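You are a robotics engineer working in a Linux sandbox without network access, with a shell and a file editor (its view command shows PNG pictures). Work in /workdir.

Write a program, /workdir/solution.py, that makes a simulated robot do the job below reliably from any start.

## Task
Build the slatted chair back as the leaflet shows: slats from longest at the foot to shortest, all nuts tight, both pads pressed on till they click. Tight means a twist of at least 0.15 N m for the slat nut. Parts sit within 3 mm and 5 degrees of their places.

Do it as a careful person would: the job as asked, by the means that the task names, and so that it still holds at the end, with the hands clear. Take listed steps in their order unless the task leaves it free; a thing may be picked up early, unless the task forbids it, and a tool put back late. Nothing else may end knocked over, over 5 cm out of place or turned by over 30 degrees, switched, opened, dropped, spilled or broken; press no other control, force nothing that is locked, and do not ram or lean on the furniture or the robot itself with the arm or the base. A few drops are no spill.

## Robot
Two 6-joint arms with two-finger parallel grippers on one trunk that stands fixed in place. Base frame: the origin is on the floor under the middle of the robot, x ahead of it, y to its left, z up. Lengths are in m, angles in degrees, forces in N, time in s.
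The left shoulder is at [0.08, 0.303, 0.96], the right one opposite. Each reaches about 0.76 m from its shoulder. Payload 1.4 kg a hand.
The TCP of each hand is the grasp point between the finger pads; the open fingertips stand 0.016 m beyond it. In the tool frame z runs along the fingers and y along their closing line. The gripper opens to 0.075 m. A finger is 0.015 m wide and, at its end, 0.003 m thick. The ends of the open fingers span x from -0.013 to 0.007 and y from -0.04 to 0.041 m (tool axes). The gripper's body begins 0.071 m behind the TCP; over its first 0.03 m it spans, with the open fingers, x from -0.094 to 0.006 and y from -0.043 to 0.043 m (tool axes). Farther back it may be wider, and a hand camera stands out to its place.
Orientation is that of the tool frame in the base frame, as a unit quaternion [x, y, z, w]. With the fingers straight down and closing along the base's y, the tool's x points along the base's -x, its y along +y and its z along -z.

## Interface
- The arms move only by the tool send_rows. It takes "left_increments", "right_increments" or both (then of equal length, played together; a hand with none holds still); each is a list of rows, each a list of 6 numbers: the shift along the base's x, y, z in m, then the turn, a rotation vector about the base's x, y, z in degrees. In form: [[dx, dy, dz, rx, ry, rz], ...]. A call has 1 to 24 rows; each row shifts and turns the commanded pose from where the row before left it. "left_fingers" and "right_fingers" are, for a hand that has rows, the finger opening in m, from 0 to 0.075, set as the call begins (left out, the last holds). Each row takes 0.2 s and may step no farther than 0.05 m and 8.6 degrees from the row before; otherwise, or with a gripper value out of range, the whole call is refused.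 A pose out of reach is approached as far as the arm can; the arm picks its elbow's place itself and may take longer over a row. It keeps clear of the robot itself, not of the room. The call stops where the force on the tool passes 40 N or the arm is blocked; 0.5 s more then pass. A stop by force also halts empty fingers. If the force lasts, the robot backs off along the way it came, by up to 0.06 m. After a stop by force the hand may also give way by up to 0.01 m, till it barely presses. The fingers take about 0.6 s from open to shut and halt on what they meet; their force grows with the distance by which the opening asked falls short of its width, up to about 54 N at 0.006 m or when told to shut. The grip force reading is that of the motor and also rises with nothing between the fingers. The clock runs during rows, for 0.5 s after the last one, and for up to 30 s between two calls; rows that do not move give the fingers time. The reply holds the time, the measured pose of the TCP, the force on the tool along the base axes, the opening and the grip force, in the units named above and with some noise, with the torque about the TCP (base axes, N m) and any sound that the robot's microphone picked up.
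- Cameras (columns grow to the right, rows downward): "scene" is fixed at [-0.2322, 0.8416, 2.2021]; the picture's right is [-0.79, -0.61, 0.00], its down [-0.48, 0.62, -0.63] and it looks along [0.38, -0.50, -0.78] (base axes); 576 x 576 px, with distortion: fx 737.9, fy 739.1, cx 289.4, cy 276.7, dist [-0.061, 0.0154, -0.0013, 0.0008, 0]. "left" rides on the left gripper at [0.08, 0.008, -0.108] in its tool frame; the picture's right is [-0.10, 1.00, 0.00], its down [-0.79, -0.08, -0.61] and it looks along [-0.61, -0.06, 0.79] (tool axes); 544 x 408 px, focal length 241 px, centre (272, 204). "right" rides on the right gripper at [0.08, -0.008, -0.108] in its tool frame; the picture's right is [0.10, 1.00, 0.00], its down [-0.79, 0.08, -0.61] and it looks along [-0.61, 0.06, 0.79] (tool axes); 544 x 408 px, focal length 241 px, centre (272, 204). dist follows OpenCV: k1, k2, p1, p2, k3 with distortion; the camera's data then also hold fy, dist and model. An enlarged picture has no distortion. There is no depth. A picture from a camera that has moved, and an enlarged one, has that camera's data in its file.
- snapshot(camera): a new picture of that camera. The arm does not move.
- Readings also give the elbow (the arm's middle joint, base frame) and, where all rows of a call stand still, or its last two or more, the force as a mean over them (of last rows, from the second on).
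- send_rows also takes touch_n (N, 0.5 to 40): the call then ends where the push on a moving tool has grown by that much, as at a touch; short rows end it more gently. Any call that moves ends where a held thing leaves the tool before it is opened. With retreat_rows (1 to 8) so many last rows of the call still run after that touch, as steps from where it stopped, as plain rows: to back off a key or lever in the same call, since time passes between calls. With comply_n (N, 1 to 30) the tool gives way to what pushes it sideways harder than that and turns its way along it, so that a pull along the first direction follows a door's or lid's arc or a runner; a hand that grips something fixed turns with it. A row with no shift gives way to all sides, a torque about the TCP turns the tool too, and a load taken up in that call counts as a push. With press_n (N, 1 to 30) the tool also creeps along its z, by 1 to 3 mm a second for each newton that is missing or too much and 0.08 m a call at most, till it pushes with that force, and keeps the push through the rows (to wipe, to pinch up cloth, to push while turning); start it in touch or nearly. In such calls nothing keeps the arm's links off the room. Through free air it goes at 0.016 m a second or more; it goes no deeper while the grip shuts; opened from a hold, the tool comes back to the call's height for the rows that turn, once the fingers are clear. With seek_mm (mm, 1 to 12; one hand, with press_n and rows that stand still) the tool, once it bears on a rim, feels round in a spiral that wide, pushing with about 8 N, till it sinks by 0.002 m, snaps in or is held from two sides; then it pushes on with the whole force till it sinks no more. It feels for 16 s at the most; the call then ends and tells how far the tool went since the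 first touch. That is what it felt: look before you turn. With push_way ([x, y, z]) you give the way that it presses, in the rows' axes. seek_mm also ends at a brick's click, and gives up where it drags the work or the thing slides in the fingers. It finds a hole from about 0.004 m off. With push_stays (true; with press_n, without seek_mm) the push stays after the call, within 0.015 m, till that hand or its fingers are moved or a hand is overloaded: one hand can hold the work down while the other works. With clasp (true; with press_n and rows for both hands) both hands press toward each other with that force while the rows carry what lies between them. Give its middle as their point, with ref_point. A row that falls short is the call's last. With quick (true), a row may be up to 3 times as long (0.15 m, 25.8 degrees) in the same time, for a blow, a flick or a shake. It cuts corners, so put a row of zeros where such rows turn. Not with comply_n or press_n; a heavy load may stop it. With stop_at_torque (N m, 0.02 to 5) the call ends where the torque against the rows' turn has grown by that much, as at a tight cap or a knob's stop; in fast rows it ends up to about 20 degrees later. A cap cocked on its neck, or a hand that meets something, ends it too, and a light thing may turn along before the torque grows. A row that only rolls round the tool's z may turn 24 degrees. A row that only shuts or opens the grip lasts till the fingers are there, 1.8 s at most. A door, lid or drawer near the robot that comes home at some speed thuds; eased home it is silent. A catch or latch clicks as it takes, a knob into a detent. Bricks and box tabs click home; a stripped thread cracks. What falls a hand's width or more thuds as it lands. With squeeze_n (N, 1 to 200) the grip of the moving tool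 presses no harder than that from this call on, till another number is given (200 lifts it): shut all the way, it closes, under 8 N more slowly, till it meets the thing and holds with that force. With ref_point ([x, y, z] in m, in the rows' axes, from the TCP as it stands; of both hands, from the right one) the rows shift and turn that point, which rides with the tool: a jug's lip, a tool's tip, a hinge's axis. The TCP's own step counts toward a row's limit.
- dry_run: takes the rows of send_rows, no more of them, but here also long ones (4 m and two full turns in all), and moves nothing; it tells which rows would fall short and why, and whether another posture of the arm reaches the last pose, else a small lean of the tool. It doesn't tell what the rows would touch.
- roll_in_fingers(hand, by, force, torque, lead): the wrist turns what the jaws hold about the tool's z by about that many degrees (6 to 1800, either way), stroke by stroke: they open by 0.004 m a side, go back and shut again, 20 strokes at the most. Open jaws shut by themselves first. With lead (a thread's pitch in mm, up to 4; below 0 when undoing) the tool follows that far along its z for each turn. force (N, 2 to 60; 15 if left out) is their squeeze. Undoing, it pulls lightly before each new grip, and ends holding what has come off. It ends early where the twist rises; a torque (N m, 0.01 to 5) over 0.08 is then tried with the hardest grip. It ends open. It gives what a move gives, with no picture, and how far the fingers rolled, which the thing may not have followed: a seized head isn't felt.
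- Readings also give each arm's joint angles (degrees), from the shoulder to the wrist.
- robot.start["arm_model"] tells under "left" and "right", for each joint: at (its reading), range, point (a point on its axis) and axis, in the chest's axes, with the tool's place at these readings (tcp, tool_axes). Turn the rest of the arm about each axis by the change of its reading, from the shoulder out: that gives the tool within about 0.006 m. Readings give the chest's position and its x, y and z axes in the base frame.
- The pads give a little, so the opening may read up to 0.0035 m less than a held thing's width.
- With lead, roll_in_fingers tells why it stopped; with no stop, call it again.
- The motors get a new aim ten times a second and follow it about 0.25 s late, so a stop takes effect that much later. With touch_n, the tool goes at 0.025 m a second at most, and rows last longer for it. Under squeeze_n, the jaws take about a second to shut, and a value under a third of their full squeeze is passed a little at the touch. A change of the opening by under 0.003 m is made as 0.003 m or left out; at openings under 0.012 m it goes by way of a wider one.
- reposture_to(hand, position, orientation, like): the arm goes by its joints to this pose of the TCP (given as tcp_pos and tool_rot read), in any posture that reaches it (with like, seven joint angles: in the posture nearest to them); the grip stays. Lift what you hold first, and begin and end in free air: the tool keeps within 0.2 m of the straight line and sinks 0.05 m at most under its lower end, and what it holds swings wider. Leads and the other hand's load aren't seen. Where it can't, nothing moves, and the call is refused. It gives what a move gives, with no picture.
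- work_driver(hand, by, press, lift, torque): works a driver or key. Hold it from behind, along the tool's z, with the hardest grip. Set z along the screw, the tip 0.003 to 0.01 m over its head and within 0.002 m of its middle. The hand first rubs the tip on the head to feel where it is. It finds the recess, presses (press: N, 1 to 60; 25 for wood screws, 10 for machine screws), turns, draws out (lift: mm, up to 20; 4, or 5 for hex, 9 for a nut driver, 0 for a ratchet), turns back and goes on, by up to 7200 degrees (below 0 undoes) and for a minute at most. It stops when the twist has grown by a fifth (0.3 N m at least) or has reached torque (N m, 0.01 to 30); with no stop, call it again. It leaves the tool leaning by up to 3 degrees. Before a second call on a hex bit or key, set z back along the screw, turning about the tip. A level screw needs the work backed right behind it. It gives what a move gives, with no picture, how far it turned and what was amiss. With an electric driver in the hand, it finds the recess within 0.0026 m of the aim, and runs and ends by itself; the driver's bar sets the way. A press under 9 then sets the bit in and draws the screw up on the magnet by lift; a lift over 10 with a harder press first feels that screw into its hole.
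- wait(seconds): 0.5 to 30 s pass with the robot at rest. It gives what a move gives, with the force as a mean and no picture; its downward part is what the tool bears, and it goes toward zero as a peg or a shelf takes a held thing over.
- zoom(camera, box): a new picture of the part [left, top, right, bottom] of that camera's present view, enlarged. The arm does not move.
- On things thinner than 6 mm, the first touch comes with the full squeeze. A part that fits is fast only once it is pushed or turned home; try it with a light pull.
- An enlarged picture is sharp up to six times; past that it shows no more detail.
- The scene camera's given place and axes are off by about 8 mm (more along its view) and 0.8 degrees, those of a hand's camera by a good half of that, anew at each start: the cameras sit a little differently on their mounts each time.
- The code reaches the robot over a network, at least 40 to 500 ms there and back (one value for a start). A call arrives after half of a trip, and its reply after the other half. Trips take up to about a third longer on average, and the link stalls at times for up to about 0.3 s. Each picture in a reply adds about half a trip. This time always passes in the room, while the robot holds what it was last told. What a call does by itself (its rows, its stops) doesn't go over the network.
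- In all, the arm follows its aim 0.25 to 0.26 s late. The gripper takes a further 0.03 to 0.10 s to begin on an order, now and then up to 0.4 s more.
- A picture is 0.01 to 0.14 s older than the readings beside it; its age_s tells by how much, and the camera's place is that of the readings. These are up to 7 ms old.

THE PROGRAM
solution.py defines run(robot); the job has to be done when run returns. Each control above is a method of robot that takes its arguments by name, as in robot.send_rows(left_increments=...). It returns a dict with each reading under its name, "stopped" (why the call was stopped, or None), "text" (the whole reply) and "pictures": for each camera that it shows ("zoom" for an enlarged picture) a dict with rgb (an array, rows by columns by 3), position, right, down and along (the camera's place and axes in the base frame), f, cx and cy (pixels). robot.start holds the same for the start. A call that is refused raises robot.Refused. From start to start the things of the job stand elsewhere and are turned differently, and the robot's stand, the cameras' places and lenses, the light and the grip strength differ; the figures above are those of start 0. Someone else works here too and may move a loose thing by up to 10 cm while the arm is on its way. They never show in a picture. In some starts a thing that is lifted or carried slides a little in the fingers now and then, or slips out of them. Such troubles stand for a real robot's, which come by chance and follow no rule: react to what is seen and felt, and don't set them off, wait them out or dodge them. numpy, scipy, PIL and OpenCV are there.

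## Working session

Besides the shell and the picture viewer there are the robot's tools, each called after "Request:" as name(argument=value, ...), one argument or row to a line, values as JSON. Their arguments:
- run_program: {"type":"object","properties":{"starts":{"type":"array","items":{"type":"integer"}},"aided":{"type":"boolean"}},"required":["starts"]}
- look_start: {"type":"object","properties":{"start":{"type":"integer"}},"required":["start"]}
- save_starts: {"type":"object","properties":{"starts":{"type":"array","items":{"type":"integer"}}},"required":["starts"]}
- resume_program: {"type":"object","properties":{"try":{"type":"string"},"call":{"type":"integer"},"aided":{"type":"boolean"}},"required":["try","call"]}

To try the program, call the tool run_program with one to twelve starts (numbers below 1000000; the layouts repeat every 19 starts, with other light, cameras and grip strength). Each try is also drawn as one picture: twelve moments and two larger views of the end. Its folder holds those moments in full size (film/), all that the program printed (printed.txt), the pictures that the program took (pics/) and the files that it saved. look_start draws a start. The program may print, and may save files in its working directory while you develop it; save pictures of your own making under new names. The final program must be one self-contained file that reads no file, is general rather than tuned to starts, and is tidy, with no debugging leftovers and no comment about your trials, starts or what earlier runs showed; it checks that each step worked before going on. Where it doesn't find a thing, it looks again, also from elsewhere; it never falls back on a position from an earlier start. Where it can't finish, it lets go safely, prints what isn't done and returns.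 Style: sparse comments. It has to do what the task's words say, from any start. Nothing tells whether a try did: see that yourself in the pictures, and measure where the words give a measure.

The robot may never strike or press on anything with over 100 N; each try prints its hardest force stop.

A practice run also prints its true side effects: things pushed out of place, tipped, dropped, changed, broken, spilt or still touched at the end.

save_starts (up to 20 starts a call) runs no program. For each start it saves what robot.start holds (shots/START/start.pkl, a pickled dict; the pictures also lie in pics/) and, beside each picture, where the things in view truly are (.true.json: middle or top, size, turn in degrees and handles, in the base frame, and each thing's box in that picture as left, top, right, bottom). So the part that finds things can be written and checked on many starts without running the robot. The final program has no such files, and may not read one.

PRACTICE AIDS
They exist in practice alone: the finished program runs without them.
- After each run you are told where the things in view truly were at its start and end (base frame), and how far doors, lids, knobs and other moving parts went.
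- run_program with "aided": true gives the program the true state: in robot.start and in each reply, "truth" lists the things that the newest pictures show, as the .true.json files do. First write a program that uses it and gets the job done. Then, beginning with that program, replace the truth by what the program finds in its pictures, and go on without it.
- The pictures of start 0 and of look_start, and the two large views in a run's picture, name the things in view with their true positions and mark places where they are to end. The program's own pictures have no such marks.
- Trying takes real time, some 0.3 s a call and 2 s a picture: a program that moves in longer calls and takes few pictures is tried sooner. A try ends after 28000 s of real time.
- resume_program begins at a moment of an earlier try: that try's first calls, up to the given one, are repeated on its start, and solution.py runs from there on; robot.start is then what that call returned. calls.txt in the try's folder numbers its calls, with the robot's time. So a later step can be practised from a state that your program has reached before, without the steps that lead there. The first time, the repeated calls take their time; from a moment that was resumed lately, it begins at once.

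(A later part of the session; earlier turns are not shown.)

Request:
run_program(
  starts=[76,77,78,79,80,81,82,83,84,85,86,87],
  aided=false,
)

```text
start 76: the program ran to its end; ended at 2570 s after 1810 calls; force stops 0; side effects: none; picture: runs/047_start76/film.png
truly, at the start (base frame, m): backrest spine middle [0.431, -0.107, 0.764], turned -90.0 degrees; rubber buffer middle [0.367, -0.435, 0.746], turned -90.0 degrees; extra long slat middle [0.431, 0.128, 0.778], turned -90.0 degrees; rubber buffer middle [0.357, -0.541, 0.746], turned -58.0 degrees; long slat middle [0.431, 0.338, 0.774], turned -90.0 degrees; rubber buffer middle [0.431, -0.474, 0.755], turned -90.0 degrees; medium slat middle [0.431, 0.268, 0.772], turned -90.0 degrees; rubber buffer middle [0.35, -0.339, 0.746], turned 82.0 degrees; short slat middle [0.431, 0.198, 0.769], turned -90.0 degrees; slat nut middle [0.494, -0.346, 0.762], turned -90.0 degrees; slat nut middle [0.494, -0.41, 0.762], turned -90.0 degrees; slat nut middle [0.494, -0.474, 0.762], turned -90.0 degrees; slat nut middle [0.494, -0.538, 0.762], turned -90.0 degrees; lumbar pad middle [0.568, -0.382, 0.763], turned 0.0 degrees; lumbar pad middle [0.568, -0.502, 0.763], turned 0.0 degrees; slat board middle [0.431, 0.233, 0.753], turned -90.0 degrees
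truly, at the end (base frame, m): backrest spine middle [0.334, -0.113, 0.764], turned -95.0 degrees; rubber buffer middle [0.321, -0.264, 0.762], turned -98.0 degrees; extra long slat middle [0.342, -0.025, 0.785], turned -94.0 degrees; long slat middle [0.335, -0.104, 0.781], turned -96.0 degrees; rubber buffer middle [0.335, -0.104, 0.762], turned -96.0 degrees; medium slat middle [0.328, -0.184, 0.779], turned 83.0 degrees; rubber buffer middle [0.328, -0.184, 0.762], turned 84.0 degrees; short slat middle [0.321, -0.264, 0.776], turned -98.0 degrees; slat nut middle [0.321, -0.264, 0.783], turned -95.0 degrees; slat nut middle [0.328, -0.184, 0.783], turned -51.0 degrees; slat nut middle [0.335, -0.104, 0.783], turned -50.0 degrees; slat nut middle [0.342, -0.025, 0.783], turned -50.0 degrees; lumbar pad middle [0.267, -0.019, 0.803], turned -95.0 degrees; lumbar pad middle [0.417, -0.03, 0.803], turned -94.0 degrees; buffer board middle [0.505, -0.442, 0.751], turned -90.0 degrees; slat board middle [0.43, 0.233, 0.753], turned -90.0 degrees

start 77: the program ran to its end; ended at 5909 s after 1633 calls; force stops 0; side effects: none; picture: runs/047_start77/film.png
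truly, at the start (base frame, m): backrest spine middle [0.325, 0.001, 0.764], turned -92.0 degrees; rubber buffer middle [0.233, -0.436, 0.746], turned -80.0 degrees; extra long slat middle [0.325, 0.234, 0.778], turned -90.0 degrees; rubber buffer middle [0.239, -0.327, 0.746], turned 45.0 degrees; long slat middle [0.325, 0.444, 0.774], turned -90.0 degrees; rubber buffer middle [0.34, -0.405, 0.755], turned -128.0 degrees; medium slat middle [0.325, 0.374, 0.772], turned -90.0 degrees; rubber buffer middle [0.227, -0.218, 0.746], turned 89.0 degrees; short slat middle [0.325, 0.304, 0.769], turned -90.0 degrees; slat nut middle [0.388, -0.24, 0.762], turned -90.0 degrees; slat nut middle [0.388, -0.304, 0.762], turned -90.0 degrees; slat nut middle [0.388, -0.368, 0.762], turned -90.0 degrees; slat nut middle [0.38, -0.458, 0.756], turned -121.0 degrees; lumbar pad middle [0.462, -0.276, 0.763], turned 0.0 degrees; lumbar pad middle [0.462, -0.396, 0.763], turned 0.0 degrees; buffer board middle [0.4, -0.336, 0.751], turned -90.0 degrees
truly, at the end (base frame, m): backrest spine middle [0.325, 0.0, 0.764], turned -92.0 degrees; rubber buffer middle [0.328, 0.088, 0.762], turned 88.0 degrees; extra long slat middle [0.325, 0.234, 0.778], turned -90.0 degrees; rubber buffer middle [0.322, -0.071, 0.762], turned 88.0 degrees; long slat middle [0.325, 0.444, 0.774], turned -90.0 degrees; rubber buffer middle [0.325, 0.009, 0.762], turned -92.0 degrees; medium slat middle [0.325, 0.374, 0.772], turned -90.0 degrees; rubber buffer middle [0.227, -0.218, 0.746], turned 89.0 degrees; short slat middle [0.325, 0.304, 0.769], turned -90.0 degrees; slat nut middle [0.387, -0.24, 0.762], turned -90.0 degrees; slat nut middle [0.387, -0.304, 0.762], turned -90.0 degrees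; slat nut middle [0.387, -0.368, 0.762], turned -90.0 degrees; slat nut middle [0.38, -0.458, 0.756], turned -121.0 degrees; lumbar pad middle [0.461, -0.276, 0.763], turned 0.0 degrees; lumbar pad middle [0.461, -0.396, 0.763], turned 0.0 degrees; buffer board middle [0.399, -0.336, 0.751], turned -90.0 degrees
Trying again: the buffer is not where it was.
Trying again: the buffer is not where it was.
Trying again: the buffer is not where it was.
Trying again: the buffer is not where it was.
Trying again: no buffer is to be seen within reach.
Trying again: no buffer is to be seen within reach.
Trying again: the buffer is not where it was.
Trying again: no buffer is to be seen within reach.
Trying again: the buffer is not where it was.
Trying again: the buffer is not where it was.
FAILED Trouble('it went wrong too often')

start 78: the program ran to its end; ended at 2580 s after 1895 calls; force stops 0; side effects: none; picture: runs/047_start78/film.png
truly, at the start (base frame, m): backrest spine middle [0.466, 0.069, 0.764], turned -90.0 degrees; rubber buffer middle [0.381, -0.166, 0.746], turned 170.0 degrees; extra long slat middle [0.466, 0.304, 0.778], turned -90.0 degrees; rubber buffer middle [0.379, -0.327, 0.746], turned -31.0 degrees; long slat middle [0.466, 0.514, 0.774], turned -90.0 degrees; rubber buffer middle [0.437, -0.223, 0.755], turned -124.0 degrees; medium slat middle [0.466, 0.444, 0.772], turned -90.0 degrees; rubber buffer middle [0.466, -0.361, 0.755], turned -90.0 degrees; short slat middle [0.466, 0.374, 0.769], turned -90.0 degrees; slat nut middle [0.529, -0.169, 0.762], turned -90.0 degrees; slat nut middle [0.529, -0.233, 0.762], turned -90.0 degrees; slat nut middle [0.529, -0.297, 0.762], turned -90.0 degrees; slat nut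 middle [0.506, -0.401, 0.749], turned 179.0 degrees; lumbar pad middle [0.615, -0.197, 0.763], turned 27.0 degrees; lumbar pad middle [0.603, -0.325, 0.763], turned 0.0 degrees; slat board middle [0.466, 0.409, 0.753], turned -90.0 degrees
truly, at the end (base frame, m): backrest spine middle [0.337, 0.06, 0.764], turned -90.0 degrees; rubber buffer middle [0.337, -0.012, 0.762], turned -91.0 degrees; extra long slat middle [0.337, 0.149, 0.785], turned -89.0 degrees; long slat middle [0.337, 0.069, 0.781], turned -89.0 degrees; rubber buffer middle [0.338, -0.091, 0.762], turned -92.0 degrees; medium slat middle [0.337, -0.012, 0.779], turned -91.0 degrees; rubber buffer middle [0.337, 0.068, 0.762], turned -90.0 degrees; short slat middle [0.338, -0.091, 0.776], turned -92.0 degrees; slat nut middle [0.336, 0.148, 0.783], turned -39.0 degrees; slat nut middle [0.337, 0.068, 0.783], turned -42.0 degrees; slat nut middle [0.337, -0.012, 0.783], turned -57.0 degrees; slat nut middle [0.338, -0.092, 0.783], turned -43.0 degrees; lumbar pad middle [0.412, 0.15, 0.803], turned 91.0 degrees; lumbar pad middle [0.262, 0.147, 0.803], turned 92.0 degrees; slat board middle [0.466, 0.409, 0.753], turned -90.0 degrees
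Trying again: the right hand does not reach.

start 79: the program ran to its end; ended at 2242 s after 1542 calls; force stops 0; side effects: none; picture: runs/047_start79/film.png
truly, at the start (base frame, m): backrest spine middle [0.466, -0.072, 0.764], turned -90.0 degrees; rubber buffer middle [0.371, -0.496, 0.746], turned 73.0 degrees; extra long slat middle [0.466, 0.163, 0.778], turned -90.0 degrees; rubber buffer middle [0.367, -0.345, 0.746], turned 179.0 degrees; long slat middle [0.466, 0.373, 0.774], turned -90.0 degrees; rubber buffer middle [0.395, -0.429, 0.746], turned 131.0 degrees; medium slat middle [0.466, 0.303, 0.772], turned -90.0 degrees; rubber buffer middle [0.466, -0.503, 0.755], turned -90.0 degrees; short slat middle [0.466, 0.233, 0.769], turned -90.0 degrees; slat nut middle [0.529, -0.311, 0.762], turned -90.0 degrees; slat nut middle [0.529, -0.375, 0.762], turned -90.0 degrees; slat nut middle [0.529, -0.439, 0.762], turned -90.0 degrees; slat nut middle [0.529, -0.503, 0.762], turned -90.0 degrees; lumbar pad middle [0.603, -0.347, 0.763], turned 0.0 degrees; lumbar pad middle [0.603, -0.467, 0.763], turned 0.0 degrees; slat board middle [0.466, 0.268, 0.753], turned -90.0 degrees
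truly, at the end (base frame, m): backrest spine middle [0.328, -0.07, 0.764], turned -92.0 degrees; rubber buffer middle [0.323, -0.222, 0.762], turned 89.0 degrees; extra long slat middle [0.33, 0.018, 0.785], turned -91.0 degrees; rubber buffer middle [0.325, -0.142, 0.762], turned -91.0 degrees; long slat middle [0.328, -0.061, 0.781], turned -92.0 degrees; rubber buffer middle [0.331, 0.018, 0.762], turned -91.0 degrees; medium slat middle [0.326, -0.142, 0.779], turned -92.0 degrees; rubber buffer middle [0.328, -0.062, 0.762], turned -91.0 degrees; short slat middle [0.323, -0.221, 0.776], turned -91.0 degrees; slat nut middle [0.323, -0.222, 0.783], turned -136.0 degrees; slat nut middle [0.326, -0.142, 0.783], turned -46.0 degrees; slat nut middle [0.328, -0.062, 0.783], turned -47.0 degrees; slat nut middle [0.33, 0.018, 0.783], turned -91.0 degrees; lumbar pad middle [0.405, 0.018, 0.803], turned 92.0 degrees; lumbar pad middle [0.255, 0.019, 0.803], turned -93.0 degrees; buffer board middle [0.541, -0.407, 0.751], turned -90.0 degrees

start 80: the program ran to its end; ended at 2159 s after 1583 calls; force stops 0; side effects: none; picture: runs/047_start80/film.png
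truly, at the start (base frame, m): backrest spine middle [0.36, 0.034, 0.764], turned -90.0 degrees; rubber buffer middle [0.309, -0.245, 0.751], turned 125.0 degrees; extra long slat middle [0.36, 0.269, 0.778], turned -90.0 degrees; rubber buffer middle [0.283, -0.31, 0.746], turned 104.0 degrees; long slat middle [0.36, 0.479, 0.774], turned -90.0 degrees; rubber buffer middle [0.273, -0.183, 0.746], turned -9.0 degrees; medium slat middle [0.36, 0.409, 0.772], turned -90.0 degrees; rubber buffer middle [0.298, -0.395, 0.746], turned -17.0 degrees; short slat middle [0.36, 0.339, 0.769], turned -90.0 degrees; slat nut middle [0.423, -0.205, 0.762], turned -90.0 degrees; slat nut middle [0.423, -0.269, 0.762], turned -90.0 degrees; slat nut middle [0.423, -0.333, 0.762], turned -90.0 degrees; slat nut middle [0.39, -0.421, 0.756], turned -102.0 degrees; lumbar pad middle [0.497, -0.241, 0.763], turned 0.0 degrees; lumbar pad middle [0.497, -0.361, 0.763], turned 0.0 degrees; buffer board middle [0.435, -0.301, 0.751], turned -90.0 degrees
truly, at the end (base frame, m): backrest spine middle [0.352, 0.031, 0.764], turned -91.0 degrees; rubber buffer middle [0.35, -0.12, 0.762], turned 89.0 degrees; extra long slat middle [0.354, 0.12, 0.785], turned -89.0 degrees; rubber buffer middle [0.354, 0.119, 0.762], turned -90.0 degrees; long slat middle [0.352, 0.04, 0.781], turned -91.0 degrees; rubber buffer middle [0.351, -0.04, 0.762], turned -91.0 degrees; medium slat middle [0.351, -0.04, 0.779], turned -91.0 degrees; rubber buffer middle [0.352, 0.04, 0.762], turned 90.0 degrees; short slat middle [0.35, -0.12, 0.776], turned -91.0 degrees; slat nut middle [0.35, -0.12, 0.783], turned -45.0 degrees; slat nut middle [0.352, 0.04, 0.783], turned -46.0 degrees; slat nut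 middle [0.351, -0.04, 0.783], turned -43.0 degrees; slat nut middle [0.353, 0.12, 0.783], turned -46.0 degrees; lumbar pad middle [0.429, 0.121, 0.803], turned -89.0 degrees; lumbar pad middle [0.279, 0.118, 0.803], turned 90.0 degrees; slat board middle [0.36, 0.374, 0.753], turned -90.0 degrees

start 81: the program ran to its end; ended at 2221 s after 1665 calls; force stops 0; side effects: none; picture: runs/047_start81/film.png
truly, at the start (base frame, m): backrest spine middle [0.464, 0.07, 0.764], turned -94.0 degrees; rubber buffer middle [0.388, -0.152, 0.746], turned -86.0 degrees; extra long slat middle [0.466, 0.304, 0.778], turned -90.0 degrees; rubber buffer middle [0.466, -0.233, 0.755], turned -90.0 degrees; long slat middle [0.466, 0.514, 0.774], turned -90.0 degrees; rubber buffer middle [0.478, -0.33, 0.755], turned 88.0 degrees; medium slat middle [0.466, 0.444, 0.772], turned -90.0 degrees; rubber buffer middle [0.367, -0.216, 0.746], turned -134.0 degrees; short slat middle [0.466, 0.374, 0.769], turned -90.0 degrees; slat nut middle [0.529, -0.169, 0.762], turned -90.0 degrees; slat nut middle [0.529, -0.233, 0.762], turned -90.0 degrees; slat nut middle [0.529, -0.297, 0.762], turned -90.0 degrees; slat nut middle [0.529, -0.361, 0.762], turned -90.0 degrees; lumbar pad middle [0.603, -0.205, 0.763], turned 0.0 degrees; lumbar pad middle [0.603, -0.325, 0.763], turned 0.0 degrees; slat board middle [0.466, 0.409, 0.753], turned -90.0 degrees
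truly, at the end (base frame, m): backrest spine middle [0.331, 0.063, 0.764], turned -96.0 degrees; extra long slat middle [0.34, 0.15, 0.785], turned -96.0 degrees; rubber buffer middle [0.323, -0.008, 0.762], turned -95.0 degrees; long slat middle [0.332, 0.072, 0.781], turned -96.0 degrees; medium slat middle [0.324, -0.008, 0.779], turned -95.0 degrees; rubber buffer middle [0.315, -0.088, 0.762], turned -96.0 degrees; short slat middle [0.315, -0.087, 0.776], turned -96.0 degrees; slat nut middle [0.34, 0.151, 0.783], turned -49.0 degrees; slat nut middle [0.332, 0.071, 0.783], turned -49.0 degrees; slat nut middle [0.323, -0.008, 0.783], turned -51.0 degrees; slat nut middle [0.315, -0.088, 0.783], turned -50.0 degrees; lumbar pad middle [0.415, 0.143, 0.803], turned -96.0 degrees; lumbar pad middle [0.266, 0.158, 0.803], turned 83.0 degrees; slat board middle [0.466, 0.409, 0.753], turned -90.0 degrees
Trying again: the long slat slipped out of the left hand.

start 82: the program ran to its end; ended at 2634 s after 1608 calls; force stops 0; side effects: none; picture: runs/047_start82/film.png
truly, at the start (base frame, m): backrest spine middle [0.501, 0.034, 0.764], turned -90.0 degrees; rubber buffer middle [0.412, -0.188, 0.746], turned 66.0 degrees; extra long slat middle [0.501, 0.269, 0.778], turned -90.0 degrees; rubber buffer middle [0.404, -0.373, 0.746], turned 85.0 degrees; long slat middle [0.501, 0.479, 0.774], turned -90.0 degrees; rubber buffer middle [0.442, -0.312, 0.746], turned -38.0 degrees; medium slat middle [0.501, 0.409, 0.772], turned -90.0 degrees; rubber buffer middle [0.501, -0.397, 0.755], turned -90.0 degrees; short slat middle [0.501, 0.339, 0.769], turned -90.0 degrees; slat nut middle [0.564, -0.205, 0.762], turned -90.0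 degrees; slat nut middle [0.564, -0.269, 0.762], turned -90.0 degrees; slat nut middle [0.564, -0.333, 0.762], turned -90.0 degrees; slat nut middle [0.564, -0.397, 0.762], turned -90.0 degrees; lumbar pad middle [0.638, -0.241, 0.763], turned 0.0 degrees; lumbar pad middle [0.638, -0.361, 0.763], turned 0.0 degrees; buffer board middle [0.576, -0.301, 0.751], turned -90.0 degrees
truly, at the end (base frame, m): backrest spine middle [0.354, 0.03, 0.764], turned -90.0 degrees; rubber buffer middle [0.355, -0.121, 0.762], turned 90.0 degrees; extra long slat middle [0.354, 0.119, 0.785], turned -91.0 degrees; rubber buffer middle [0.355, -0.041, 0.762], turned 91.0 degrees; long slat middle [0.354, 0.039, 0.781], turned -89.0 degrees; rubber buffer middle [0.353, 0.119, 0.762], turned 90.0 degrees; medium slat middle [0.355, -0.041, 0.779], turned -90.0 degrees; rubber buffer middle [0.354, 0.039, 0.762], turned -90.0 degrees; short slat middle [0.355, -0.121, 0.776], turned -89.0 degrees; slat nut middle [0.354, -0.041, 0.783], turned -44.0 degrees; slat nut middle [0.353, 0.119, 0.783], turned -44.0 degrees; slat nut middle [0.355, -0.121, 0.783], turned -44.0 degrees; slat nut middle [0.354, 0.039, 0.783], turned -39.0 degrees; lumbar pad middle [0.429, 0.118, 0.803], turned 91.0 degrees; lumbar pad middle [0.279, 0.12, 0.803], turned 89.0 degrees; slat board middle [0.501, 0.375, 0.753], turned -90.0 degrees

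start 83: the program ran to its end; ended at 4052 s after 2207 calls; force stops 0; side effects: none; picture: runs/047_start83/film.png
truly, at the start (base frame, m): backrest spine middle [0.358, 0.11, 0.764], turned -94.0 degrees; rubber buffer middle [0.36, -0.216, 0.755], turned -167.0 degrees; extra long slat middle [0.36, 0.34, 0.778], turned -90.0 degrees; rubber buffer middle [0.266, -0.237, 0.746], turned -170.0 degrees; long slat middle [0.36, 0.55, 0.774], turned -90.0 degrees; rubber buffer middle [0.3, -0.166, 0.746], turned 155.0 degrees; medium slat middle [0.36, 0.48, 0.772], turned -90.0 degrees; rubber buffer middle [0.36, -0.326, 0.755], turned -90.0 degrees; short slat middle [0.36, 0.41, 0.769], turned -90.0 degrees; slat nut middle [0.423, -0.134, 0.762], turned -90.0 degrees; slat nut middle [0.406, -0.185, 0.756], turned -141.0 degrees; slat nut middle [0.423, -0.262, 0.762], turned -90.0 degrees; slat nut middle [0.423, -0.326, 0.762], turned -90.0 degrees; lumbar pad middle [0.497, -0.17, 0.763], turned 0.0 degrees; lumbar pad middle [0.497, -0.29, 0.763], turned 0.0 degrees; buffer board middle [0.435, -0.23, 0.751], turned -90.0 degrees
truly, at the end (base frame, m): backrest spine middle [0.361, 0.112, 0.764], turned -92.0 degrees; rubber buffer middle [0.361, 0.121, 0.762], turned -95.0 degrees; extra long slat middle [0.365, 0.2, 0.785], turned -93.0 degrees; rubber buffer middle [0.358, 0.04, 0.762], turned -93.0 degrees; long slat middle [0.361, 0.121, 0.781], turned -95.0 degrees; rubber buffer middle [0.355, -0.039, 0.762], turned 86.0 degrees; medium slat middle [0.358, 0.041, 0.779], turned -94.0 degrees; rubber buffer middle [0.365, 0.2, 0.762], turned 87.0 degrees; short slat middle [0.355, -0.039, 0.776], turned -94.0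 degrees; slat nut middle [0.358, 0.041, 0.783], turned -45.0 degrees; slat nut middle [0.355, -0.039, 0.783], turned -91.0 degrees; slat nut middle [0.361, 0.121, 0.783], turned -47.0 degrees; slat nut middle [0.365, 0.201, 0.783], turned -3.0 degrees; lumbar pad middle [0.44, 0.197, 0.803], turned 87.0 degrees; lumbar pad middle [0.29, 0.204, 0.803], turned -93.0 degrees; slat board middle [0.36, 0.445, 0.753], turned -90.0 degrees
Trying again: the right hand does not reach.
Trying again: the fingers did not close on the buffer.

start 84: the program ran to its end; ended at 3714 s after 2748 calls; force stops 0; side effects: none; picture: runs/047_start84/film.png
truly, at the start (base frame, m): backrest spine middle [0.466, -0.001, 0.764], turned -90.0 degrees; rubber buffer middle [0.384, -0.369, 0.746], turned -140.0 degrees; extra long slat middle [0.466, 0.234, 0.778], turned -90.0 degrees; rubber buffer middle [0.387, -0.224, 0.746], turned -52.0 degrees; long slat middle [0.466, 0.444, 0.774], turned -90.0 degrees; rubber buffer middle [0.367, -0.302, 0.746], turned 42.0 degrees; medium slat middle [0.466, 0.374, 0.772], turned -90.0 degrees; rubber buffer middle [0.405, -0.436, 0.746], turned 47.0 degrees; short slat middle [0.466, 0.304, 0.769], turned -90.0 degrees; slat nut middle [0.529, -0.24, 0.762], turned -90.0 degrees; slat nut middle [0.529, -0.304, 0.762], turned -90.0 degrees; slat nut middle [0.529, -0.368, 0.762], turned -90.0 degrees; slat nut middle [0.529, -0.432, 0.762], turned -90.0 degrees; lumbar pad middle [0.603, -0.276, 0.763], turned 0.0 degrees; lumbar pad middle [0.603, -0.396, 0.763], turned 0.0 degrees; slat board middle [0.466, 0.339, 0.753], turned -90.0 degrees
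truly, at the end (base frame, m): backrest spine middle [0.36, 0.003, 0.764], turned -90.0 degrees; extra long slat middle [0.36, 0.091, 0.785], turned -88.0 degrees; rubber buffer middle [0.36, 0.011, 0.762], turned -90.0 degrees; long slat middle [0.36, 0.011, 0.781], turned -90.0 degrees; medium slat middle [0.36, -0.068, 0.779], turned -90.0 degrees; rubber buffer middle [0.36, -0.069, 0.762], turned 89.0 degrees; short slat middle [0.36, -0.148, 0.776], turned -90.0 degrees; slat nut middle [0.36, 0.091, 0.783], turned -46.0 degrees; slat nut middle [0.36, 0.011, 0.783], turned -45.0 degrees; slat nut middle [0.36, -0.149, 0.783], turned -90.0 degrees; slat nut middle [0.36, -0.069, 0.783], turned -45.0 degrees; lumbar pad middle [0.435, 0.094, 0.802], turned 93.0 degrees; lumbar pad middle [0.393, -0.442, 0.754], turned -89.0 degrees; slat board middle [0.466, 0.339, 0.753], turned -90.0 degrees; buffer board middle [0.542, -0.337, 0.751], turned -90.0 degrees
Trying again: the fingers did not close on the buffer.
Trying again: the pad does not go on.
Trying again: the pad does not go on.
Trying again: the pad does not go on.
Trying again: the pad does not go on.
Trying again: the pad does not go on.
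Trying again: the pad does not go on.
Trying again: the pad does not go on.
Trying again: the pad does not go on.
Trying again: the pad does not go on.
Trying again: the pad does not go on.
FAILED Trouble('it went wrong too often')

start 85: the program ran to its end; ended at 2326 s after 1657 calls; force stops 0; side effects: none; picture: runs/047_start85/film.png
truly, at the start (base frame, m): backrest spine middle [0.36, 0.105, 0.764], turned -90.0 degrees; rubber buffer middle [0.279, -0.117, 0.746], turned -47.0 degrees; extra long slat middle [0.36, 0.34, 0.778], turned -90.0 degrees; rubber buffer middle [0.269, -0.18, 0.746], turned -32.0 degrees; long slat middle [0.36, 0.55, 0.774], turned -90.0 degrees; rubber buffer middle [0.358, -0.328, 0.755], turned 25.0 degrees; medium slat middle [0.36, 0.48, 0.772], turned -90.0 degrees; rubber buffer middle [0.285, -0.28, 0.746], turned 167.0 degrees; short slat middle [0.36, 0.41, 0.769], turned -90.0 degrees; slat nut middle [0.422, -0.143, 0.762], turned -87.0 degrees; slat nut middle [0.426, -0.206, 0.762], turned -87.0 degrees; slat nut middle [0.43, -0.27, 0.762], turned -87.0 degrees; slat nut middle [0.434, -0.334, 0.762], turned -87.0 degrees; lumbar pad middle [0.498, -0.174, 0.763], turned 3.0 degrees; lumbar pad middle [0.505, -0.294, 0.763], turned 3.0 degrees; buffer board middle [0.44, -0.238, 0.751], turned -87.0 degrees
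truly, at the end (base frame, m): backrest spine middle [0.346, 0.102, 0.764], turned -90.0 degrees; rubber buffer middle [0.346, 0.111, 0.762], turned 87.0 degrees; extra long slat middle [0.346, 0.191, 0.785], turned -92.0 degrees; rubber buffer middle [0.346, -0.049, 0.762], turned -91.0 degrees; long slat middle [0.346, 0.111, 0.781], turned -93.0 degrees; rubber buffer middle [0.346, 0.031, 0.762], turned 90.0 degrees; medium slat middle [0.346, 0.031, 0.779], turned -90.0 degrees; short slat middle [0.346, -0.049, 0.776], turned -91.0 degrees; slat nut middle [0.346, 0.031, 0.783], turned -45.0 degrees; slat nut middle [0.346, 0.191, 0.783], turned -39.0 degrees; slat nut middle [0.346, 0.111, 0.783], turned -60.0 degrees; slat nut middle [0.346, -0.049, 0.783], turned -46.0 degrees; lumbar pad middle [0.421, 0.188, 0.803], turned 88.0 degrees; lumbar pad middle [0.271, 0.193, 0.803], turned -91.0 degrees; slat board middle [0.36, 0.445, 0.753], turned -90.0 degrees; buffer board middle [0.44, -0.238, 0.751], turned -87.0 degrees

start 86: the program ran to its end; ended at 2508 s after 1710 calls; force stops 0; side effects: none; picture: runs/047_start86/film.png
truly, at the start (base frame, m): backrest spine middle [0.431, -0.037, 0.764], turned -90.0 degrees; rubber buffer middle [0.394, -0.295, 0.753], turned 170.0 degrees; extra long slat middle [0.431, 0.198, 0.778], turned -90.0 degrees; rubber buffer middle [0.337, -0.47, 0.746], turned -31.0 degrees; long slat middle [0.431, 0.408, 0.774], turned -90.0 degrees; rubber buffer middle [0.393, -0.394, 0.753], turned -48.0 degrees; medium slat middle [0.431, 0.338, 0.772], turned -90.0 degrees; rubber buffer middle [0.336, -0.322, 0.746], turned -50.0 degrees; short slat middle [0.431, 0.268, 0.769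], turned -90.0 degrees; slat nut middle [0.494, -0.275, 0.762], turned -90.0 degrees; slat nut middle [0.494, -0.339, 0.762], turned -90.0 degrees; slat nut middle [0.494, -0.403, 0.762], turned -90.0 degrees; slat nut middle [0.494, -0.467, 0.762], turned -90.0 degrees; lumbar pad middle [0.568, -0.311, 0.763], turned 0.0 degrees; lumbar pad middle [0.568, -0.431, 0.763], turned 0.0 degrees; slat board middle [0.431, 0.303, 0.753], turned -90.0 degrees
truly, at the end (base frame, m): backrest spine middle [0.351, -0.037, 0.764], turned -92.0 degrees; rubber buffer middle [0.345, -0.189, 0.762], turned -94.0 degrees; extra long slat middle [0.355, 0.051, 0.785], turned -92.0 degrees; rubber buffer middle [0.352, -0.029, 0.762], turned 88.0 degrees; long slat middle [0.352, -0.029, 0.781], turned -92.0 degrees; rubber buffer middle [0.348, -0.109, 0.762], turned -91.0 degrees; medium slat middle [0.349, -0.109, 0.779], turned -92.0 degrees; rubber buffer middle [0.355, 0.05, 0.762], turned 88.0 degrees; short slat middle [0.345, -0.189, 0.776], turned 86.0 degrees; slat nut middle [0.345, -0.189, 0.783], turned -47.0 degrees; slat nut middle [0.351, -0.029, 0.783], turned -48.0 degrees; slat nut middle [0.348, -0.109, 0.783], turned -48.0 degrees; slat nut middle [0.355, 0.051, 0.783], turned -47.0 degrees; lumbar pad middle [0.43, 0.048, 0.803], turned -90.0 degrees; lumbar pad middle [0.28, 0.053, 0.803], turned -94.0 degrees; buffer board middle [0.505, -0.372, 0.751], turned -90.0 degrees
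Trying again: the fingers did not close on the nut.

start 87: the program ran to its end; ended at 2338 s after 1675 calls; force stops 0; side effects: none; picture: runs/047_start87/film.png
truly, at the start (base frame, m): backrest spine middle [0.466, 0.069, 0.764], turned -90.0 degrees; rubber buffer middle [0.376, -0.217, 0.746], turned -149.0 degrees; extra long slat middle [0.466, 0.304, 0.778], turned -90.0 degrees; rubber buffer middle [0.496, -0.348, 0.755], turned 95.0 degrees; long slat middle [0.466, 0.514, 0.774], turned -90.0 degrees; rubber buffer middle [0.411, -0.279, 0.746], turned -144.0 degrees; medium slat middle [0.466, 0.444, 0.772], turned -90.0 degrees; rubber buffer middle [0.374, -0.341, 0.746], turned -107.0 degrees; short slat middle [0.466, 0.374, 0.769], turned -90.0 degrees; slat nut middle [0.529, -0.169, 0.762], turned -90.0 degrees; slat nut middle [0.529, -0.233, 0.762], turned -90.0 degrees; slat nut middle [0.529, -0.297, 0.762], turned -90.0 degrees; slat nut middle [0.458, -0.408, 0.752], turned 132.0 degrees; lumbar pad middle [0.603, -0.205, 0.763], turned 0.0 degrees; lumbar pad middle [0.603, -0.325, 0.763], turned 0.0 degrees; slat board middle [0.466, 0.409, 0.753], turned -90.0 degrees
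truly, at the end (base frame, m): backrest spine middle [0.363, 0.063, 0.764], turned -90.0 degrees; rubber buffer middle [0.364, -0.089, 0.762], turned -90.0 degrees; extra long slat middle [0.362, 0.151, 0.785], turned -88.0 degrees; rubber buffer middle [0.363, 0.151, 0.762], turned -89.0 degrees; long slat middle [0.363, 0.072, 0.781], turned -90.0 degrees; rubber buffer middle [0.363, -0.009, 0.762], turned -90.0 degrees; medium slat middle [0.363, -0.008, 0.779], turned -89.0 degrees; rubber buffer middle [0.363, 0.072, 0.762], turned -89.0 degrees; short slat middle [0.363, -0.088, 0.776], turned -90.0 degrees; slat nut middle [0.363, 0.072, 0.783], turned -45.0 degrees; slat nut middle [0.362, 0.152, 0.783], turned -45.0 degrees; slat nut middle [0.363, -0.008, 0.783], turned -45.0 degrees; slat nut middle [0.363, -0.088, 0.783], turned 90.0 degrees; lumbar pad middle [0.437, 0.154, 0.803], turned -88.0 degrees; lumbar pad middle [0.287, 0.149, 0.803], turned 90.0 degrees; slat board middle [0.466, 0.409, 0.753], turned -90.0 degrees
Trying again: the fingers do not get down beside the pad.
```

```bash
cd /workdir; grep -n "buffer 4\|Trying\|attempt" runs/047_start77/trace.txt | head -20 | cut -c1-160; grep -n "" runs/047_start77/trace.txt | sed -n '/buffer 4/,$p' | head -70 | cut -c1-190
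```

```text
92: 195  394.2 ===== buffer 4
176: 296  737.9 ===== buffer 4
233: 361  996.3 ===== buffer 4
380: 527 1682.9 ===== buffer 4
593: 770 2668.9 ===== buffer 4
745: 945 3374.0 ===== buffer 4
916:1135 4075.5 ===== buffer 4
1052:1289 4655.6 ===== buffer 4
1249:1513 5440.4 ===== buffer 4
1288:1561 5628.3 ===== buffer 4
1351:    if step not in job.done: job.attempt(job.mount,step)
1353:  File "solution.py", line 1842, in attempt
92: 195  394.2 ===== buffer 4
93: 197  399.6 look right [ 308.53 -336.23] from [ 226.27 -342.66  964.38] yaw -0.6 slope 12.7
94: 198  399.6 recognise buffer none at [652.   374.   748.69] yaw 45.0 slope 0.0 best 0.59
95: 199  399.6 recognise buffer none at [ 530.   -416.    748.69] yaw 90.0 slope 0.0 best 0.67
96: 200  399.6 recognise buffer none at [ 528.   -456.    748.69] yaw 90.0 slope 0.0 best 0.72
97: 201  399.6 recognise buffer none at [ 474.   -426.    748.69] yaw 0.0 slope 0.0 best 0.54
98: 202  399.6 recognise buffer none at [ 436.   -388.    748.69] yaw 90.0 slope 0.0 best 0.52
99: 203  399.6 recognise buffer none at [ 436.   -422.    748.69] yaw 90.0 slope 0.0 best 0.48
100: 204  399.6 recognise buffer none at [654.   442.   748.69] yaw 45.0 slope 0.0 best 0.57
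101: 206  432.4 look left [652. 374.] from [569.09 370.73 916.88] yaw 0.2 slope 20.5
102: 207  432.4 recognise buffer none at [618.   124.   748.69] yaw 0.0 slope 0.0 best 0.52
103: 208  432.4 recognise buffer none at [660.   122.   748.69] yaw 0.0 slope 0.0 best 0.49
104: 209  432.4 recognise buffer none at [662.   468.   748.69] yaw 45.0 slope 0.0 best 0.64
105: 211  449.2 look left [660. 122.] from [504.63 149.38 957.56] yaw -0.6 slope 19.3
106: 212  449.2 recognise buffer none at [656.   434.   748.69] yaw 0.0 slope 0.0 best 0.61
107: 213  449.2 recognise buffer none at [686.   368.   748.69] yaw 135.0 slope 0.0 best 0.65
108: 214  449.2 recognise buffer none at [654.   396.   748.69] yaw 0.0 slope 0.0 best 0.52
109: 215  449.2 recognise buffer none at [698.   340.   748.69] yaw 135.0 slope 0.0 best 0.65
110: 217  469.4 look left [656. 434.] from [572.57 404.18 917.01] yaw -1.5 slope 21.7
111: 218  469.4 recognise buffer none at [634.   120.   748.69] yaw 0.0 slope 0.0 best 0.53
112: 219  469.4 recognise buffer none at [662.   120.   748.69] yaw 0.0 slope 0.0 best 0.56
113: 221  481.6 look right [ 530. -416.] from [ 510.51 -408.38  918.23] yaw -0.4 slope 10.2
114: 222  481.6 recognise buffer none at [ 454.   -382.    748.69] yaw 90.0 slope 0.0 best 0.65
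115: 223  481.6 recognise buffer none at [ 452.   -424.    748.69] yaw 0.0 slope 0.0 best 0.68
116: 224  481.6 recognise buffer none at [ 454.   -252.    748.69] yaw 0.0 slope 0.0 best 0.56
117: 225  481.6 recognise buffer none at [ 454.   -298.    748.69] yaw 0.0 slope 0.0 best 0.58
118: 226  481.6 recognise buffer none at [ 638.   -142.    748.69] yaw 45.0 slope 0.0 best 0.61
119: 228  504.1 look right [ 452. -424.] from [ 461.03 -408.42  907.51] yaw -0.1 slope 1.3
120: 229  504.1 recognise buffer none at [ 442.   -304.    748.69] yaw 0.0 slope 0.0 best 0.60
121: 230  504.1 recognise buffer none at [ 440.   -428.    748.69] yaw 0.0 slope 0.0 best 0.58
122: 231  504.1 recognise buffer none at [ 442.   -248.    748.69] yaw 0.0 slope 0.0 best 0.56
123: 232  504.1 recognise buffer none at [ 440.   -378.    748.69] yaw 0.0 slope 0.0 best 0.56
124: 233  504.1 recognise buffer none at [ 468.   -384.    748.69] yaw 90.0 slope 0.0 best 0.56
125: 234  504.1 recognise buffer none at [ 470.   -256.    748.69] yaw 90.0 slope 0.0 best 0.64
126: 235  504.1 recognise buffer none at [ 432.   -272.    748.69] yaw 90.0 slope 0.0 best 0.59
127: 236  504.1 recognise buffer none at [ 468.   -420.    748.69] yaw 90.0 slope 0.0 best 0.53
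128: 238  543.5 look right [ 238.53 -276.23] from [ 219.56 -265.03 1016.67] yaw -0.2 slope 0.4
129: 239  543.5 recognise buffer none at [558.   160.   748.69] yaw 0.0 slope 0.0 best 0.63
130: 240  543.5 recognise buffer none at [ 468.   -302.    748.69] yaw 90.0 slope 0.0 best 0.68
131: 241  543.5 recognise buffer none at [ 464.   -434.    748.69] yaw 0.0 slope 0.0 best 0.61
132: 242  543.5 recognise buffer none at [ 438.   -302.    748.69] yaw 90.0 slope 0.0 best 0.52
133: 243  543.5 recognise buffer none at [ 438.   -388.    748.69] yaw 0.0 slope 0.0 best 0.57
134: 244  543.5 recognise buffer none at [ 436.   -272.    748.69] yaw 90.0 slope 0.0 best 0.61
135: 245  543.5 recognise buffer none at [ 466.   -390.    748.69] yaw 90.0 slope 0.0 best 0.53
136: 246  543.5 recognise buffer none at [ 436.   -426.    748.69] yaw 90.0 slope 0.0 best 0.50
137: 247  543.5 recognise buffer none at [204.   108.   748.69] yaw 90.0 slope 0.0 best 0.44
138: 249  582.8 look left [558. 160.] from [513.66 162.72 909.34] yaw -0.1 slope 19.3
139: 250  582.8 recognise buffer none at [550.   122.   748.69] yaw 90.0 slope 0.0 best 0.65
140: 251  582.8 recognise buffer none at [698.   338.   748.69] yaw 135.0 slope 0.0 best 0.61
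141: 252  582.8 recognise buffer none at [660.   438.   748.69] yaw 0.0 slope 0.0 best 0.56
142: 253  582.8 recognise buffer none at [ 574.   -166.    748.69] yaw 135.0 slope 0.0 best 0.67
143: 254  582.8 recognise buffer none at [648.   398.   748.69] yaw 90.0 slope 0.0 best 0.47
144: 255  582.8 recognise buffer none at [694.   382.   748.69] yaw 0.0 slope 0.0 best 0.61
145: 257  610.7 look left [698. 338.] from [540.23 334.54 966.9 ] yaw 0.1 slope 19.9
146: 258  610.7 recognise buffer none at [534.   194.   748.69] yaw 0.0 slope 0.0 best 0.73
147: 259  610.7 recognise buffer none at [660.   126.   748.69] yaw 0.0 slope 0.0 best 0.58
148: 260  610.7 recognise buffer none at [660.   464.   748.69] yaw 45.0 slope 0.0 best 0.58
149: 261  610.7 recognise buffer none at [662.   392.   748.69] yaw 0.0 slope 0.0 best 0.52
150: 262  610.7 recognise buffer none at [648.   436.   748.69] yaw 90.0 slope 0.0 best 0.58
151: 263  610.7 recognise buffer 0.71 n 426 [598.2  214.61 752.81] yaw 86.8 slope 64.7 moved [ 10.2   12.61   4.12  52.09 -47.7   76.64]
152: 263  610.7 plan [598.2  214.61 752.81] yaw 86.8 slope 64.7 cost inf None
153: 265  640.8 look right [ 468. -302.] from [ 479.96 -288.1   915.09] yaw 0.3 slope 0.1
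154: 266  640.8 recognise buffer none at [ 438.   -386.    748.69] yaw 0.0 slope 0.0 best 0.58
155: 267  640.8 recognise buffer none at [ 440.   -308.    748.69] yaw 0.0 slope 0.0 best 0.59
156: 268  640.8 recognise buffer none at [ 452.   -436.    748.69] yaw 0.0 slope 0.0 best 0.56
157: 269  640.8 recognise buffer none at [ 454.   -258.    748.69] yaw 0.0 slope 0.0 best 0.51
158: 270  640.8 recognise buffer 0.72 n 275 [ 585.37 -292.07  770.16] yaw 23.0 slope 89.6 moved [ -6.63  -0.07  21.47  88.   -19.1   18.08]
159: 271  640.8 recognise buffer none at [ 466.   -392.    748.69] yaw 90.0 slope 0.0 best 0.57
160: 272  640.8 recognise buffer none at [ 468.   -300.    748.69] yaw 90.0 slope 0.0 best 0.77
161: 272  640.8 plan [ 585.37 -292.07  770.16] yaw 23.0 slope 89.6 cost 39.9 ('right', 'tool yaw 94 tilt 26 lean -18')
```

```bash
cd /workdir; grep -n "" runs/047_start84/trace.txt | sed -n '/pad 1/,$p' | grep -v "spine change\|pushed" | head -120 | cut -c1-170
```

```text
663:1489 2012.4 ===== pad 1
664:1491 2016.8 look right [ 443.93 -325.3 ] from [ 273.44 -320.4  1013.24] yaw -0.5 slope 20.7
665:1492 2016.8 recognise pad 0.83 n 122 [ 589.56 -268.51  751.81] yaw 90.8 slope 0.9 moved [ 7.56 -4.51 -2.04 -0.79 -0.63 75.76]
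666:1492 2016.8 plan [ 589.56 -268.51  751.81] yaw 90.8 slope 0.9 cost 6.5 ('right', 'tool yaw 91 tilt 21 lean -4')
667:1495 2024.0 recognise pad 0.85 n 190 [ 586.67 -269.47  755.2 ] yaw 90.6 slope 0.5 moved [-2.89 -0.97  3.39  0.76  0.86 -0.21]
668:1495 2024.0 plan [ 586.67 -269.47  755.2 ] yaw 90.6 slope 0.5 cost 5.1 ('right', 'tool yaw -91 tilt 21 lean 6')
669:1499 2033.0 recognise pad 0.85 n 188 [ 586.26 -268.1   756.72] yaw 90.7 slope 0.7 moved [-0.41  1.38  1.52 -1.27 -0.07  0.16]
670:1499 2033.0 plan [ 586.26 -268.1   756.72] yaw 90.7 slope 0.7 cost 4.7 ('right', 'tool yaw 92 tilt 21 lean -6')
671:1504 2043.2 recognise pad 0.85 n 192 [ 587.13 -268.4   756.66] yaw 90.7 slope 0.6 moved [ 0.87 -0.3  -0.06  1.25 -0.09 -0.06]
672:1504 2043.2 plan [ 587.13 -268.4   756.66] yaw 90.7 slope 0.6 cost 5.0 ('right', 'tool yaw 92 tilt 21 lean -6')
674:1506 2048.5 land from [ 2.67  2.98 -0.44  0.77  0.05 -0.25]
675:1509 2052.6 landed    [ 3.75  0.24  1.44 -0.12  0.61 -0.7 ] pulses 2 [-3.16  0.19  0.33]
676:1510 2054.2 grasp right miss [ 3.35  0.37 -1.01 -0.1   0.99 -0.69] width 51.1
677:1513 2056.6 grip change [-0.04  1.62  1.36 -4.58 -0.67  0.79] score 0.85
678:1513 2056.6 relay right [ 31.5 -43.   35.6] yaw 180.0 slope 2.2
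679:1516 2061.6 grip change [ 0.18  0.02 -0.23 -0.23  0.16 -0.08] score 0.85
681:1516 2061.6 sight: part at [-115.81 -118.79   28.59    0.78    2.23]
683:1520 2070.5 plan [298.83 -21.2  781.  ] yaw 90.4 slope 2.6 cost 0.5 ('left', 'tool yaw -90 tilt 0 lean -3')
685:1526 2085.9 recognise pad 0.82 n 172 [299.55 -22.73 782.52] yaw 90.3 slope 0.6 moved [ 0.72 -1.53  1.53 -0.71 -1.91 -0.03]
686:1526 2085.9 plan [299.55 -22.73 782.52] yaw 90.3 slope 0.6 cost 4.4 ('left', 'tool yaw -90 tilt 0 lean -1')
688:1529 2093.4 grasp left miss [ 0.18  2.28 -1.05  0.16 -0.11  0.26] width 50.8
689:1532 2095.7 grip change [-2.52 -0.41 -1.6   1.43 -0.44 -0.08] score 0.85
690:1532 2095.7 insert left
691:1535 2100.4 grip change [-0.08 -0.14 -0.1   0.4  -0.37  0.01] score 0.85
693:1535 2100.4 sight: part at [ 0.62  0.25 33.58  1.55  0.07]
695:1540 2106.4 grip change [-0.01 -0.   -0.01 -0.01 -0.04 -0.  ] score 0.85
697:1540 2106.4 sight: part at [-0.56  0.62  5.35  0.27  0.19]
698:1540 2106.4 land from [-0.56  0.62  6.15  0.25 -0.75  0.13]
699:1548 2116.3 landed    [ 0.05  0.05 -0.63  0.3  -0.65  0.1 ] pulses 7 [-0.44  0.53  0.2 ]
701:1553 2120.6 grip change [-0.01  0.02  0.02 -0.13 -0.08 -0.04] score 0.85
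703:1553 2120.6 sight: part at [ 0.3  -0.21 -7.51 -1.97  0.89]
705:1558 2127.0 recognise pad 0.86 n 186 [415.05  95.77 793.7 ] yaw 0.6 slope 0.1 moved [ 0.57 -0.13 -1.28  0.06 -1.44  0.48]
706:1558 2127.0 sits True [-0.23 -0.08  1.78  0.06 -1.44  0.48]
709:1567 2146.8 pressed right [-0.67 -0.71 19.56] clicks 0 deep 33
712:1577 2163.4    ! ['heard: snap']
713:1577 2164.8 pressed left [ 0.7   0.73 21.27] clicks 1 deep 57
714:1579 2167.7 ===== pad 2
715:1582 2176.8 look right [ 443.93 -325.3 ] from [ 273.47 -320.39 1015.04] yaw -0.2 slope 20.8
716:1583 2176.8 recognise pad 0.84 n 194 [ 588.29 -389.32  754.76] yaw 90.9 slope 0.7 moved [  0.29   0.68   0.91  -0.07  -0.73 -14.05]
717:1583 2176.8 plan [ 588.29 -389.32  754.76] yaw 90.9 slope 0.7 cost 3.4 ('right', 'tool yaw 91 tilt -8 lean -4')
718:1586 2183.8 recognise pad 0.86 n 180 [ 588.02 -391.33  756.53] yaw 90.4 slope 0.1 moved [-0.27 -2.01  1.77  0.24  0.71 -0.58]
719:1586 2183.8 plan [ 588.02 -391.33  756.53] yaw 90.4 slope 0.1 cost 3.5 ('right', 'tool yaw 90 tilt -8 lean -6')
721:1588 2189.0 land from [ 4.    2.97  0.98  0.21 -0.51  0.09]
722:1591 2193.3 landed    [ 3.81 -0.24  0.15 -0.72  0.74 -0.1 ] pulses 2 [-3.21  0.11  1.56]
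723:1592 2195.1 grasp right miss [ 2.89 -0.42 -0.56 -0.74  1.02 -0.27] width 51.3
724:1595 2198.0 grip change [-2.52  1.24  1.81 -2.55 -0.79 -1.14] score 0.83
725:1595 2198.0 insert right
726:1599 2205.0 grip change [ 0.01  0.34 -0.2  -1.44 -0.22 -0.26] score 0.83
728:1599 2205.0 sight: part at [ 3.39  2.92 47.05  1.68 -0.43]
730:1604 2212.0 grip change [ 0.06  0.04 -0.03 -0.32  0.52  0.08] score 0.86
732:1604 2212.0 sight: part at [ 5.17  3.7   7.02  0.38 -0.08]
733:1604 2212.0 land from [ 5.17  3.7   7.82  0.38 -0.08 -0.37]
734:1607 2217.8 landed    [ 1.25  1.92 -0.11 -1.89  2.46 -0.56] pulses 2 [-2.02 -1.95  1.4 ]
736:1613 2226.3 grip change [ 0.01 -0.   -0.02  0.01  0.05 -0.02] score 0.85
738:1613 2226.3 sight: part at [5.84 7.09 2.59 0.93 2.  ]
740:1617 2231.4 grip change [ 0.07 -0.01 -0.07 -0.02  0.14  0.05] score 0.85
742:1617 2231.4 sight: part at [ 7.17  2.97  2.38  0.52 -0.08]
744:1621 2236.1 grip change [-0.08  0.02  0.1   0.05 -0.3  -0.06] score 0.85
746:1621 2236.1 sight: part at [ 5.65  4.34  7.1   0.69 -1.57]
747:1621 2236.1 land from [ 6.53  4.29  5.95  0.69 -1.57 -0.19]
748:1624 2241.8 landed    [ 2.92  4.16 -1.35 -1.51  1.02 -0.33] pulses 2 [-2.42 -2.52  1.98]
750:1627 2246.0 grip change [ 0.   -0.03 -0.02  0.08  0.12 -0.  ] score 0.85
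752:1627 2246.0 sight: part at [6.89 8.72 2.31 0.74 1.09]
754:1631 2251.2 grip change [ 0.06 -0.01 -0.05 -0.02  0.15  0.04] score 0.85
756:1631 2251.2 sight: part at [ 4.18  3.72  2.68  0.27 -1.36]
758:1635 2256.5 grip change [-0.08  0.03  0.08 -0.06 -0.48 -0.06] score 0.85
760:1635 2256.5 sight: part at [ 5.06  7.19 18.    1.92 -1.41]
761:1635 2256.5 land from [ 6.04  7.4  16.45  1.92 -1.41 -0.17]
762:1638 2262.8 landed    [ 0.73  1.36 -1.15 -1.7   1.72 -0.34] pulses 2 [-0.65 -0.91  2.64]
764:1641 2266.8 grip change [ 0.04 -0.04 -0.05  0.13  0.32  0.05] score 0.85
766:1641 2266.8 sight: part at [3.5  7.51 2.74 0.51 1.36]
768:1645 2272.0 grip change [ 0.06 -0.01 -0.03 -0.01  0.17  0.04] score 0.85
770:1645 2272.0 sight: part at [ 4.65  2.47  3.59  0.46 -1.1 ]
771:1645 2272.0 land from [ 5.68  2.93  1.63  0.46 -1.1  -0.08]
772:1648 2277.1 landed    [ 3.4   6.23 -1.8  -0.42  0.81 -0.14] pulses 2 [0.15 0.75 1.5 ]
774:1651 2280.7 grip change [ 0.   -0.02 -0.04  0.09 -0.04 -0.03] score 0.85
776:1651 2280.7 sight: part at [5.26 9.52 2.84 1.08 0.81]
778:1655 2286.0 grip change [-0.02  0.04  0.04 -0.17 -0.04  0.03] score 0.85
780:1655 2286.0 sight: part at [ 3.98  2.03  2.31  0.16 -0.85]
781:1655 2286.0 land from [ 5.67  2.01  0.15  0.16 -0.85  0.12]
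782:1658 2291.2 landed    [ 3.53  6.91 -1.95 -0.35  1.09 -0.06] pulses 2 [-1.14 -1.26  1.07]
784:1661 2295.2 grip change [-0.07 -0.05  0.07  0.23 -0.19 -0.03] score 0.85
786:1661 2295.2 sight: part at [ 5.36 11.41  2.71  1.41  0.44]
788:1665 2300.5 grip change [ 0.03  0.02 -0.02 -0.07  0.14 -0.01] score 0.86
790:1665 2300.5 sight: part at [ 4.46  3.25  4.59  0.2  -1.09]
791:1665 2300.5 land from [ 5.74  2.76  2.46  0.2  -1.09  0.12]
792:1668 2306.1 landed    [ 4.02  6.37 -2.31 -1.02  0.9  -0.  ] pulses 2 [-0.5  -1.29  1.73]
794:1671 2310.7 grip change [-0.04 -0.    0.04  0.1  -0.08 -0.06] score 0.85
796:1671 2310.7 sight: part at [4.97 9.7  2.54 0.86 0.45]
798:1675 2316.1 grip change [ 0.04 -0.01 -0.02 -0.02  0.09  0.06] score 0.86
800:1675 2316.1 sight: part at [ 4.29  3.75  6.1   0.52 -1.08]
801:1675 2316.1 land from [ 5.61  4.15  4.11  0.52 -1.08  0.1 ]
802:1679 2322.5 landed    [ 1.82  3.61 -1.68 -1.4   1.15 -0.06] pulses 3 [-2.   -2.24  0.97]
804:1682 2326.3 grip change [ 0.   -0.01 -0.04  0.07 -0.01 -0.06] score 0.85
806:1682 2326.3 sight: part at [3.5  7.12 2.77 0.48 0.88]
808:1686 2331.6 grip change [ 0.05  0.01 -0.03 -0.13  0.09  0.09] score 0.85
810:1686 2331.6 sight: part at [ 4.62  1.6   2.37  0.32 -0.64]
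811:1686 2331.6 land from [ 6.44  1.85  0.26  0.32 -0.64  0.15]
812:1690 2337.8 landed    [ 2.12  3.69 -0.85 -1.01  1.89 -0.06] pulses 3 [0.32 0.53 1.39]
814:1694 2343.0 grip change [-0.01 -0.02  0.01  0.09 -0.01 -0.01] score 0.85
816:1694 2343.0 sight: part at [3.13 7.75 2.77 0.8  0.95]
817:1694 2343.0 TROUBLE in insert : the pad does not go on
818:1694 2343.0 recover
819:1696 2346.3 ===== pad 2
820:1699 2348.1 grip change [-0.05 -0.01  0.07  0.14 -0.58 -0.2 ] score 0.85
821:1699 2348.1 insert right
822:1703 2351.9 grip change [ 0.05  0.03 -0.11 -0.25  0.24  0.03] score 0.84
824:1703 2351.9 sight: part at [ 4.05 -0.2  49.24  1.48 -0.99]
826:1708 2358.8 grip change [-0.07 -0.    0.1   0.18  0.11  0.07] score 0.85
828:1708 2358.8 sight: part at [ 4.18  4.77  2.1  -0.37  0.27]
829:1708 2358.8 land from [ 4.18  4.77  2.9  -0.37  0.27 -0.46]
830:1712 2365.0 landed    [ 6.65  9.58  1.19 -0.96  0.78 -0.41] pulses 3 [-1.42 -2.06  1.96]
832:1717 2372.9 grip change [-0.13 -0.04  0.1   0.44 -0.42 -0.25] score 0.82
834:1717 2372.9 sight: part at [ 9.88 13.51  2.46  2.07 -1.27]
836:1721 2377.8 grip change [ 0.16  0.   -0.12 -0.31  0.53  0.26] score 0.85
838:1721 2377.8 sight: part at [ 4.54  5.09  2.43  0.75 -1.34]
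840:1725 2382.8 grip change [-0.04  0.02  0.02 -0.03 -0.23 -0.04] score 0.85
842:1725 2382.8 sight: part at [ 5.36  7.25 13.01  1.93 -0.96]
843:1725 2382.8 land from [ 6.18  7.27 11.94  1.93 -0.96  0.39]
844:1730 2390.8 landed    [ 4.62  6.1  -0.5  -0.19  0.92  0.27] pulses 4 [-2.12 -2.81  1.31]
```

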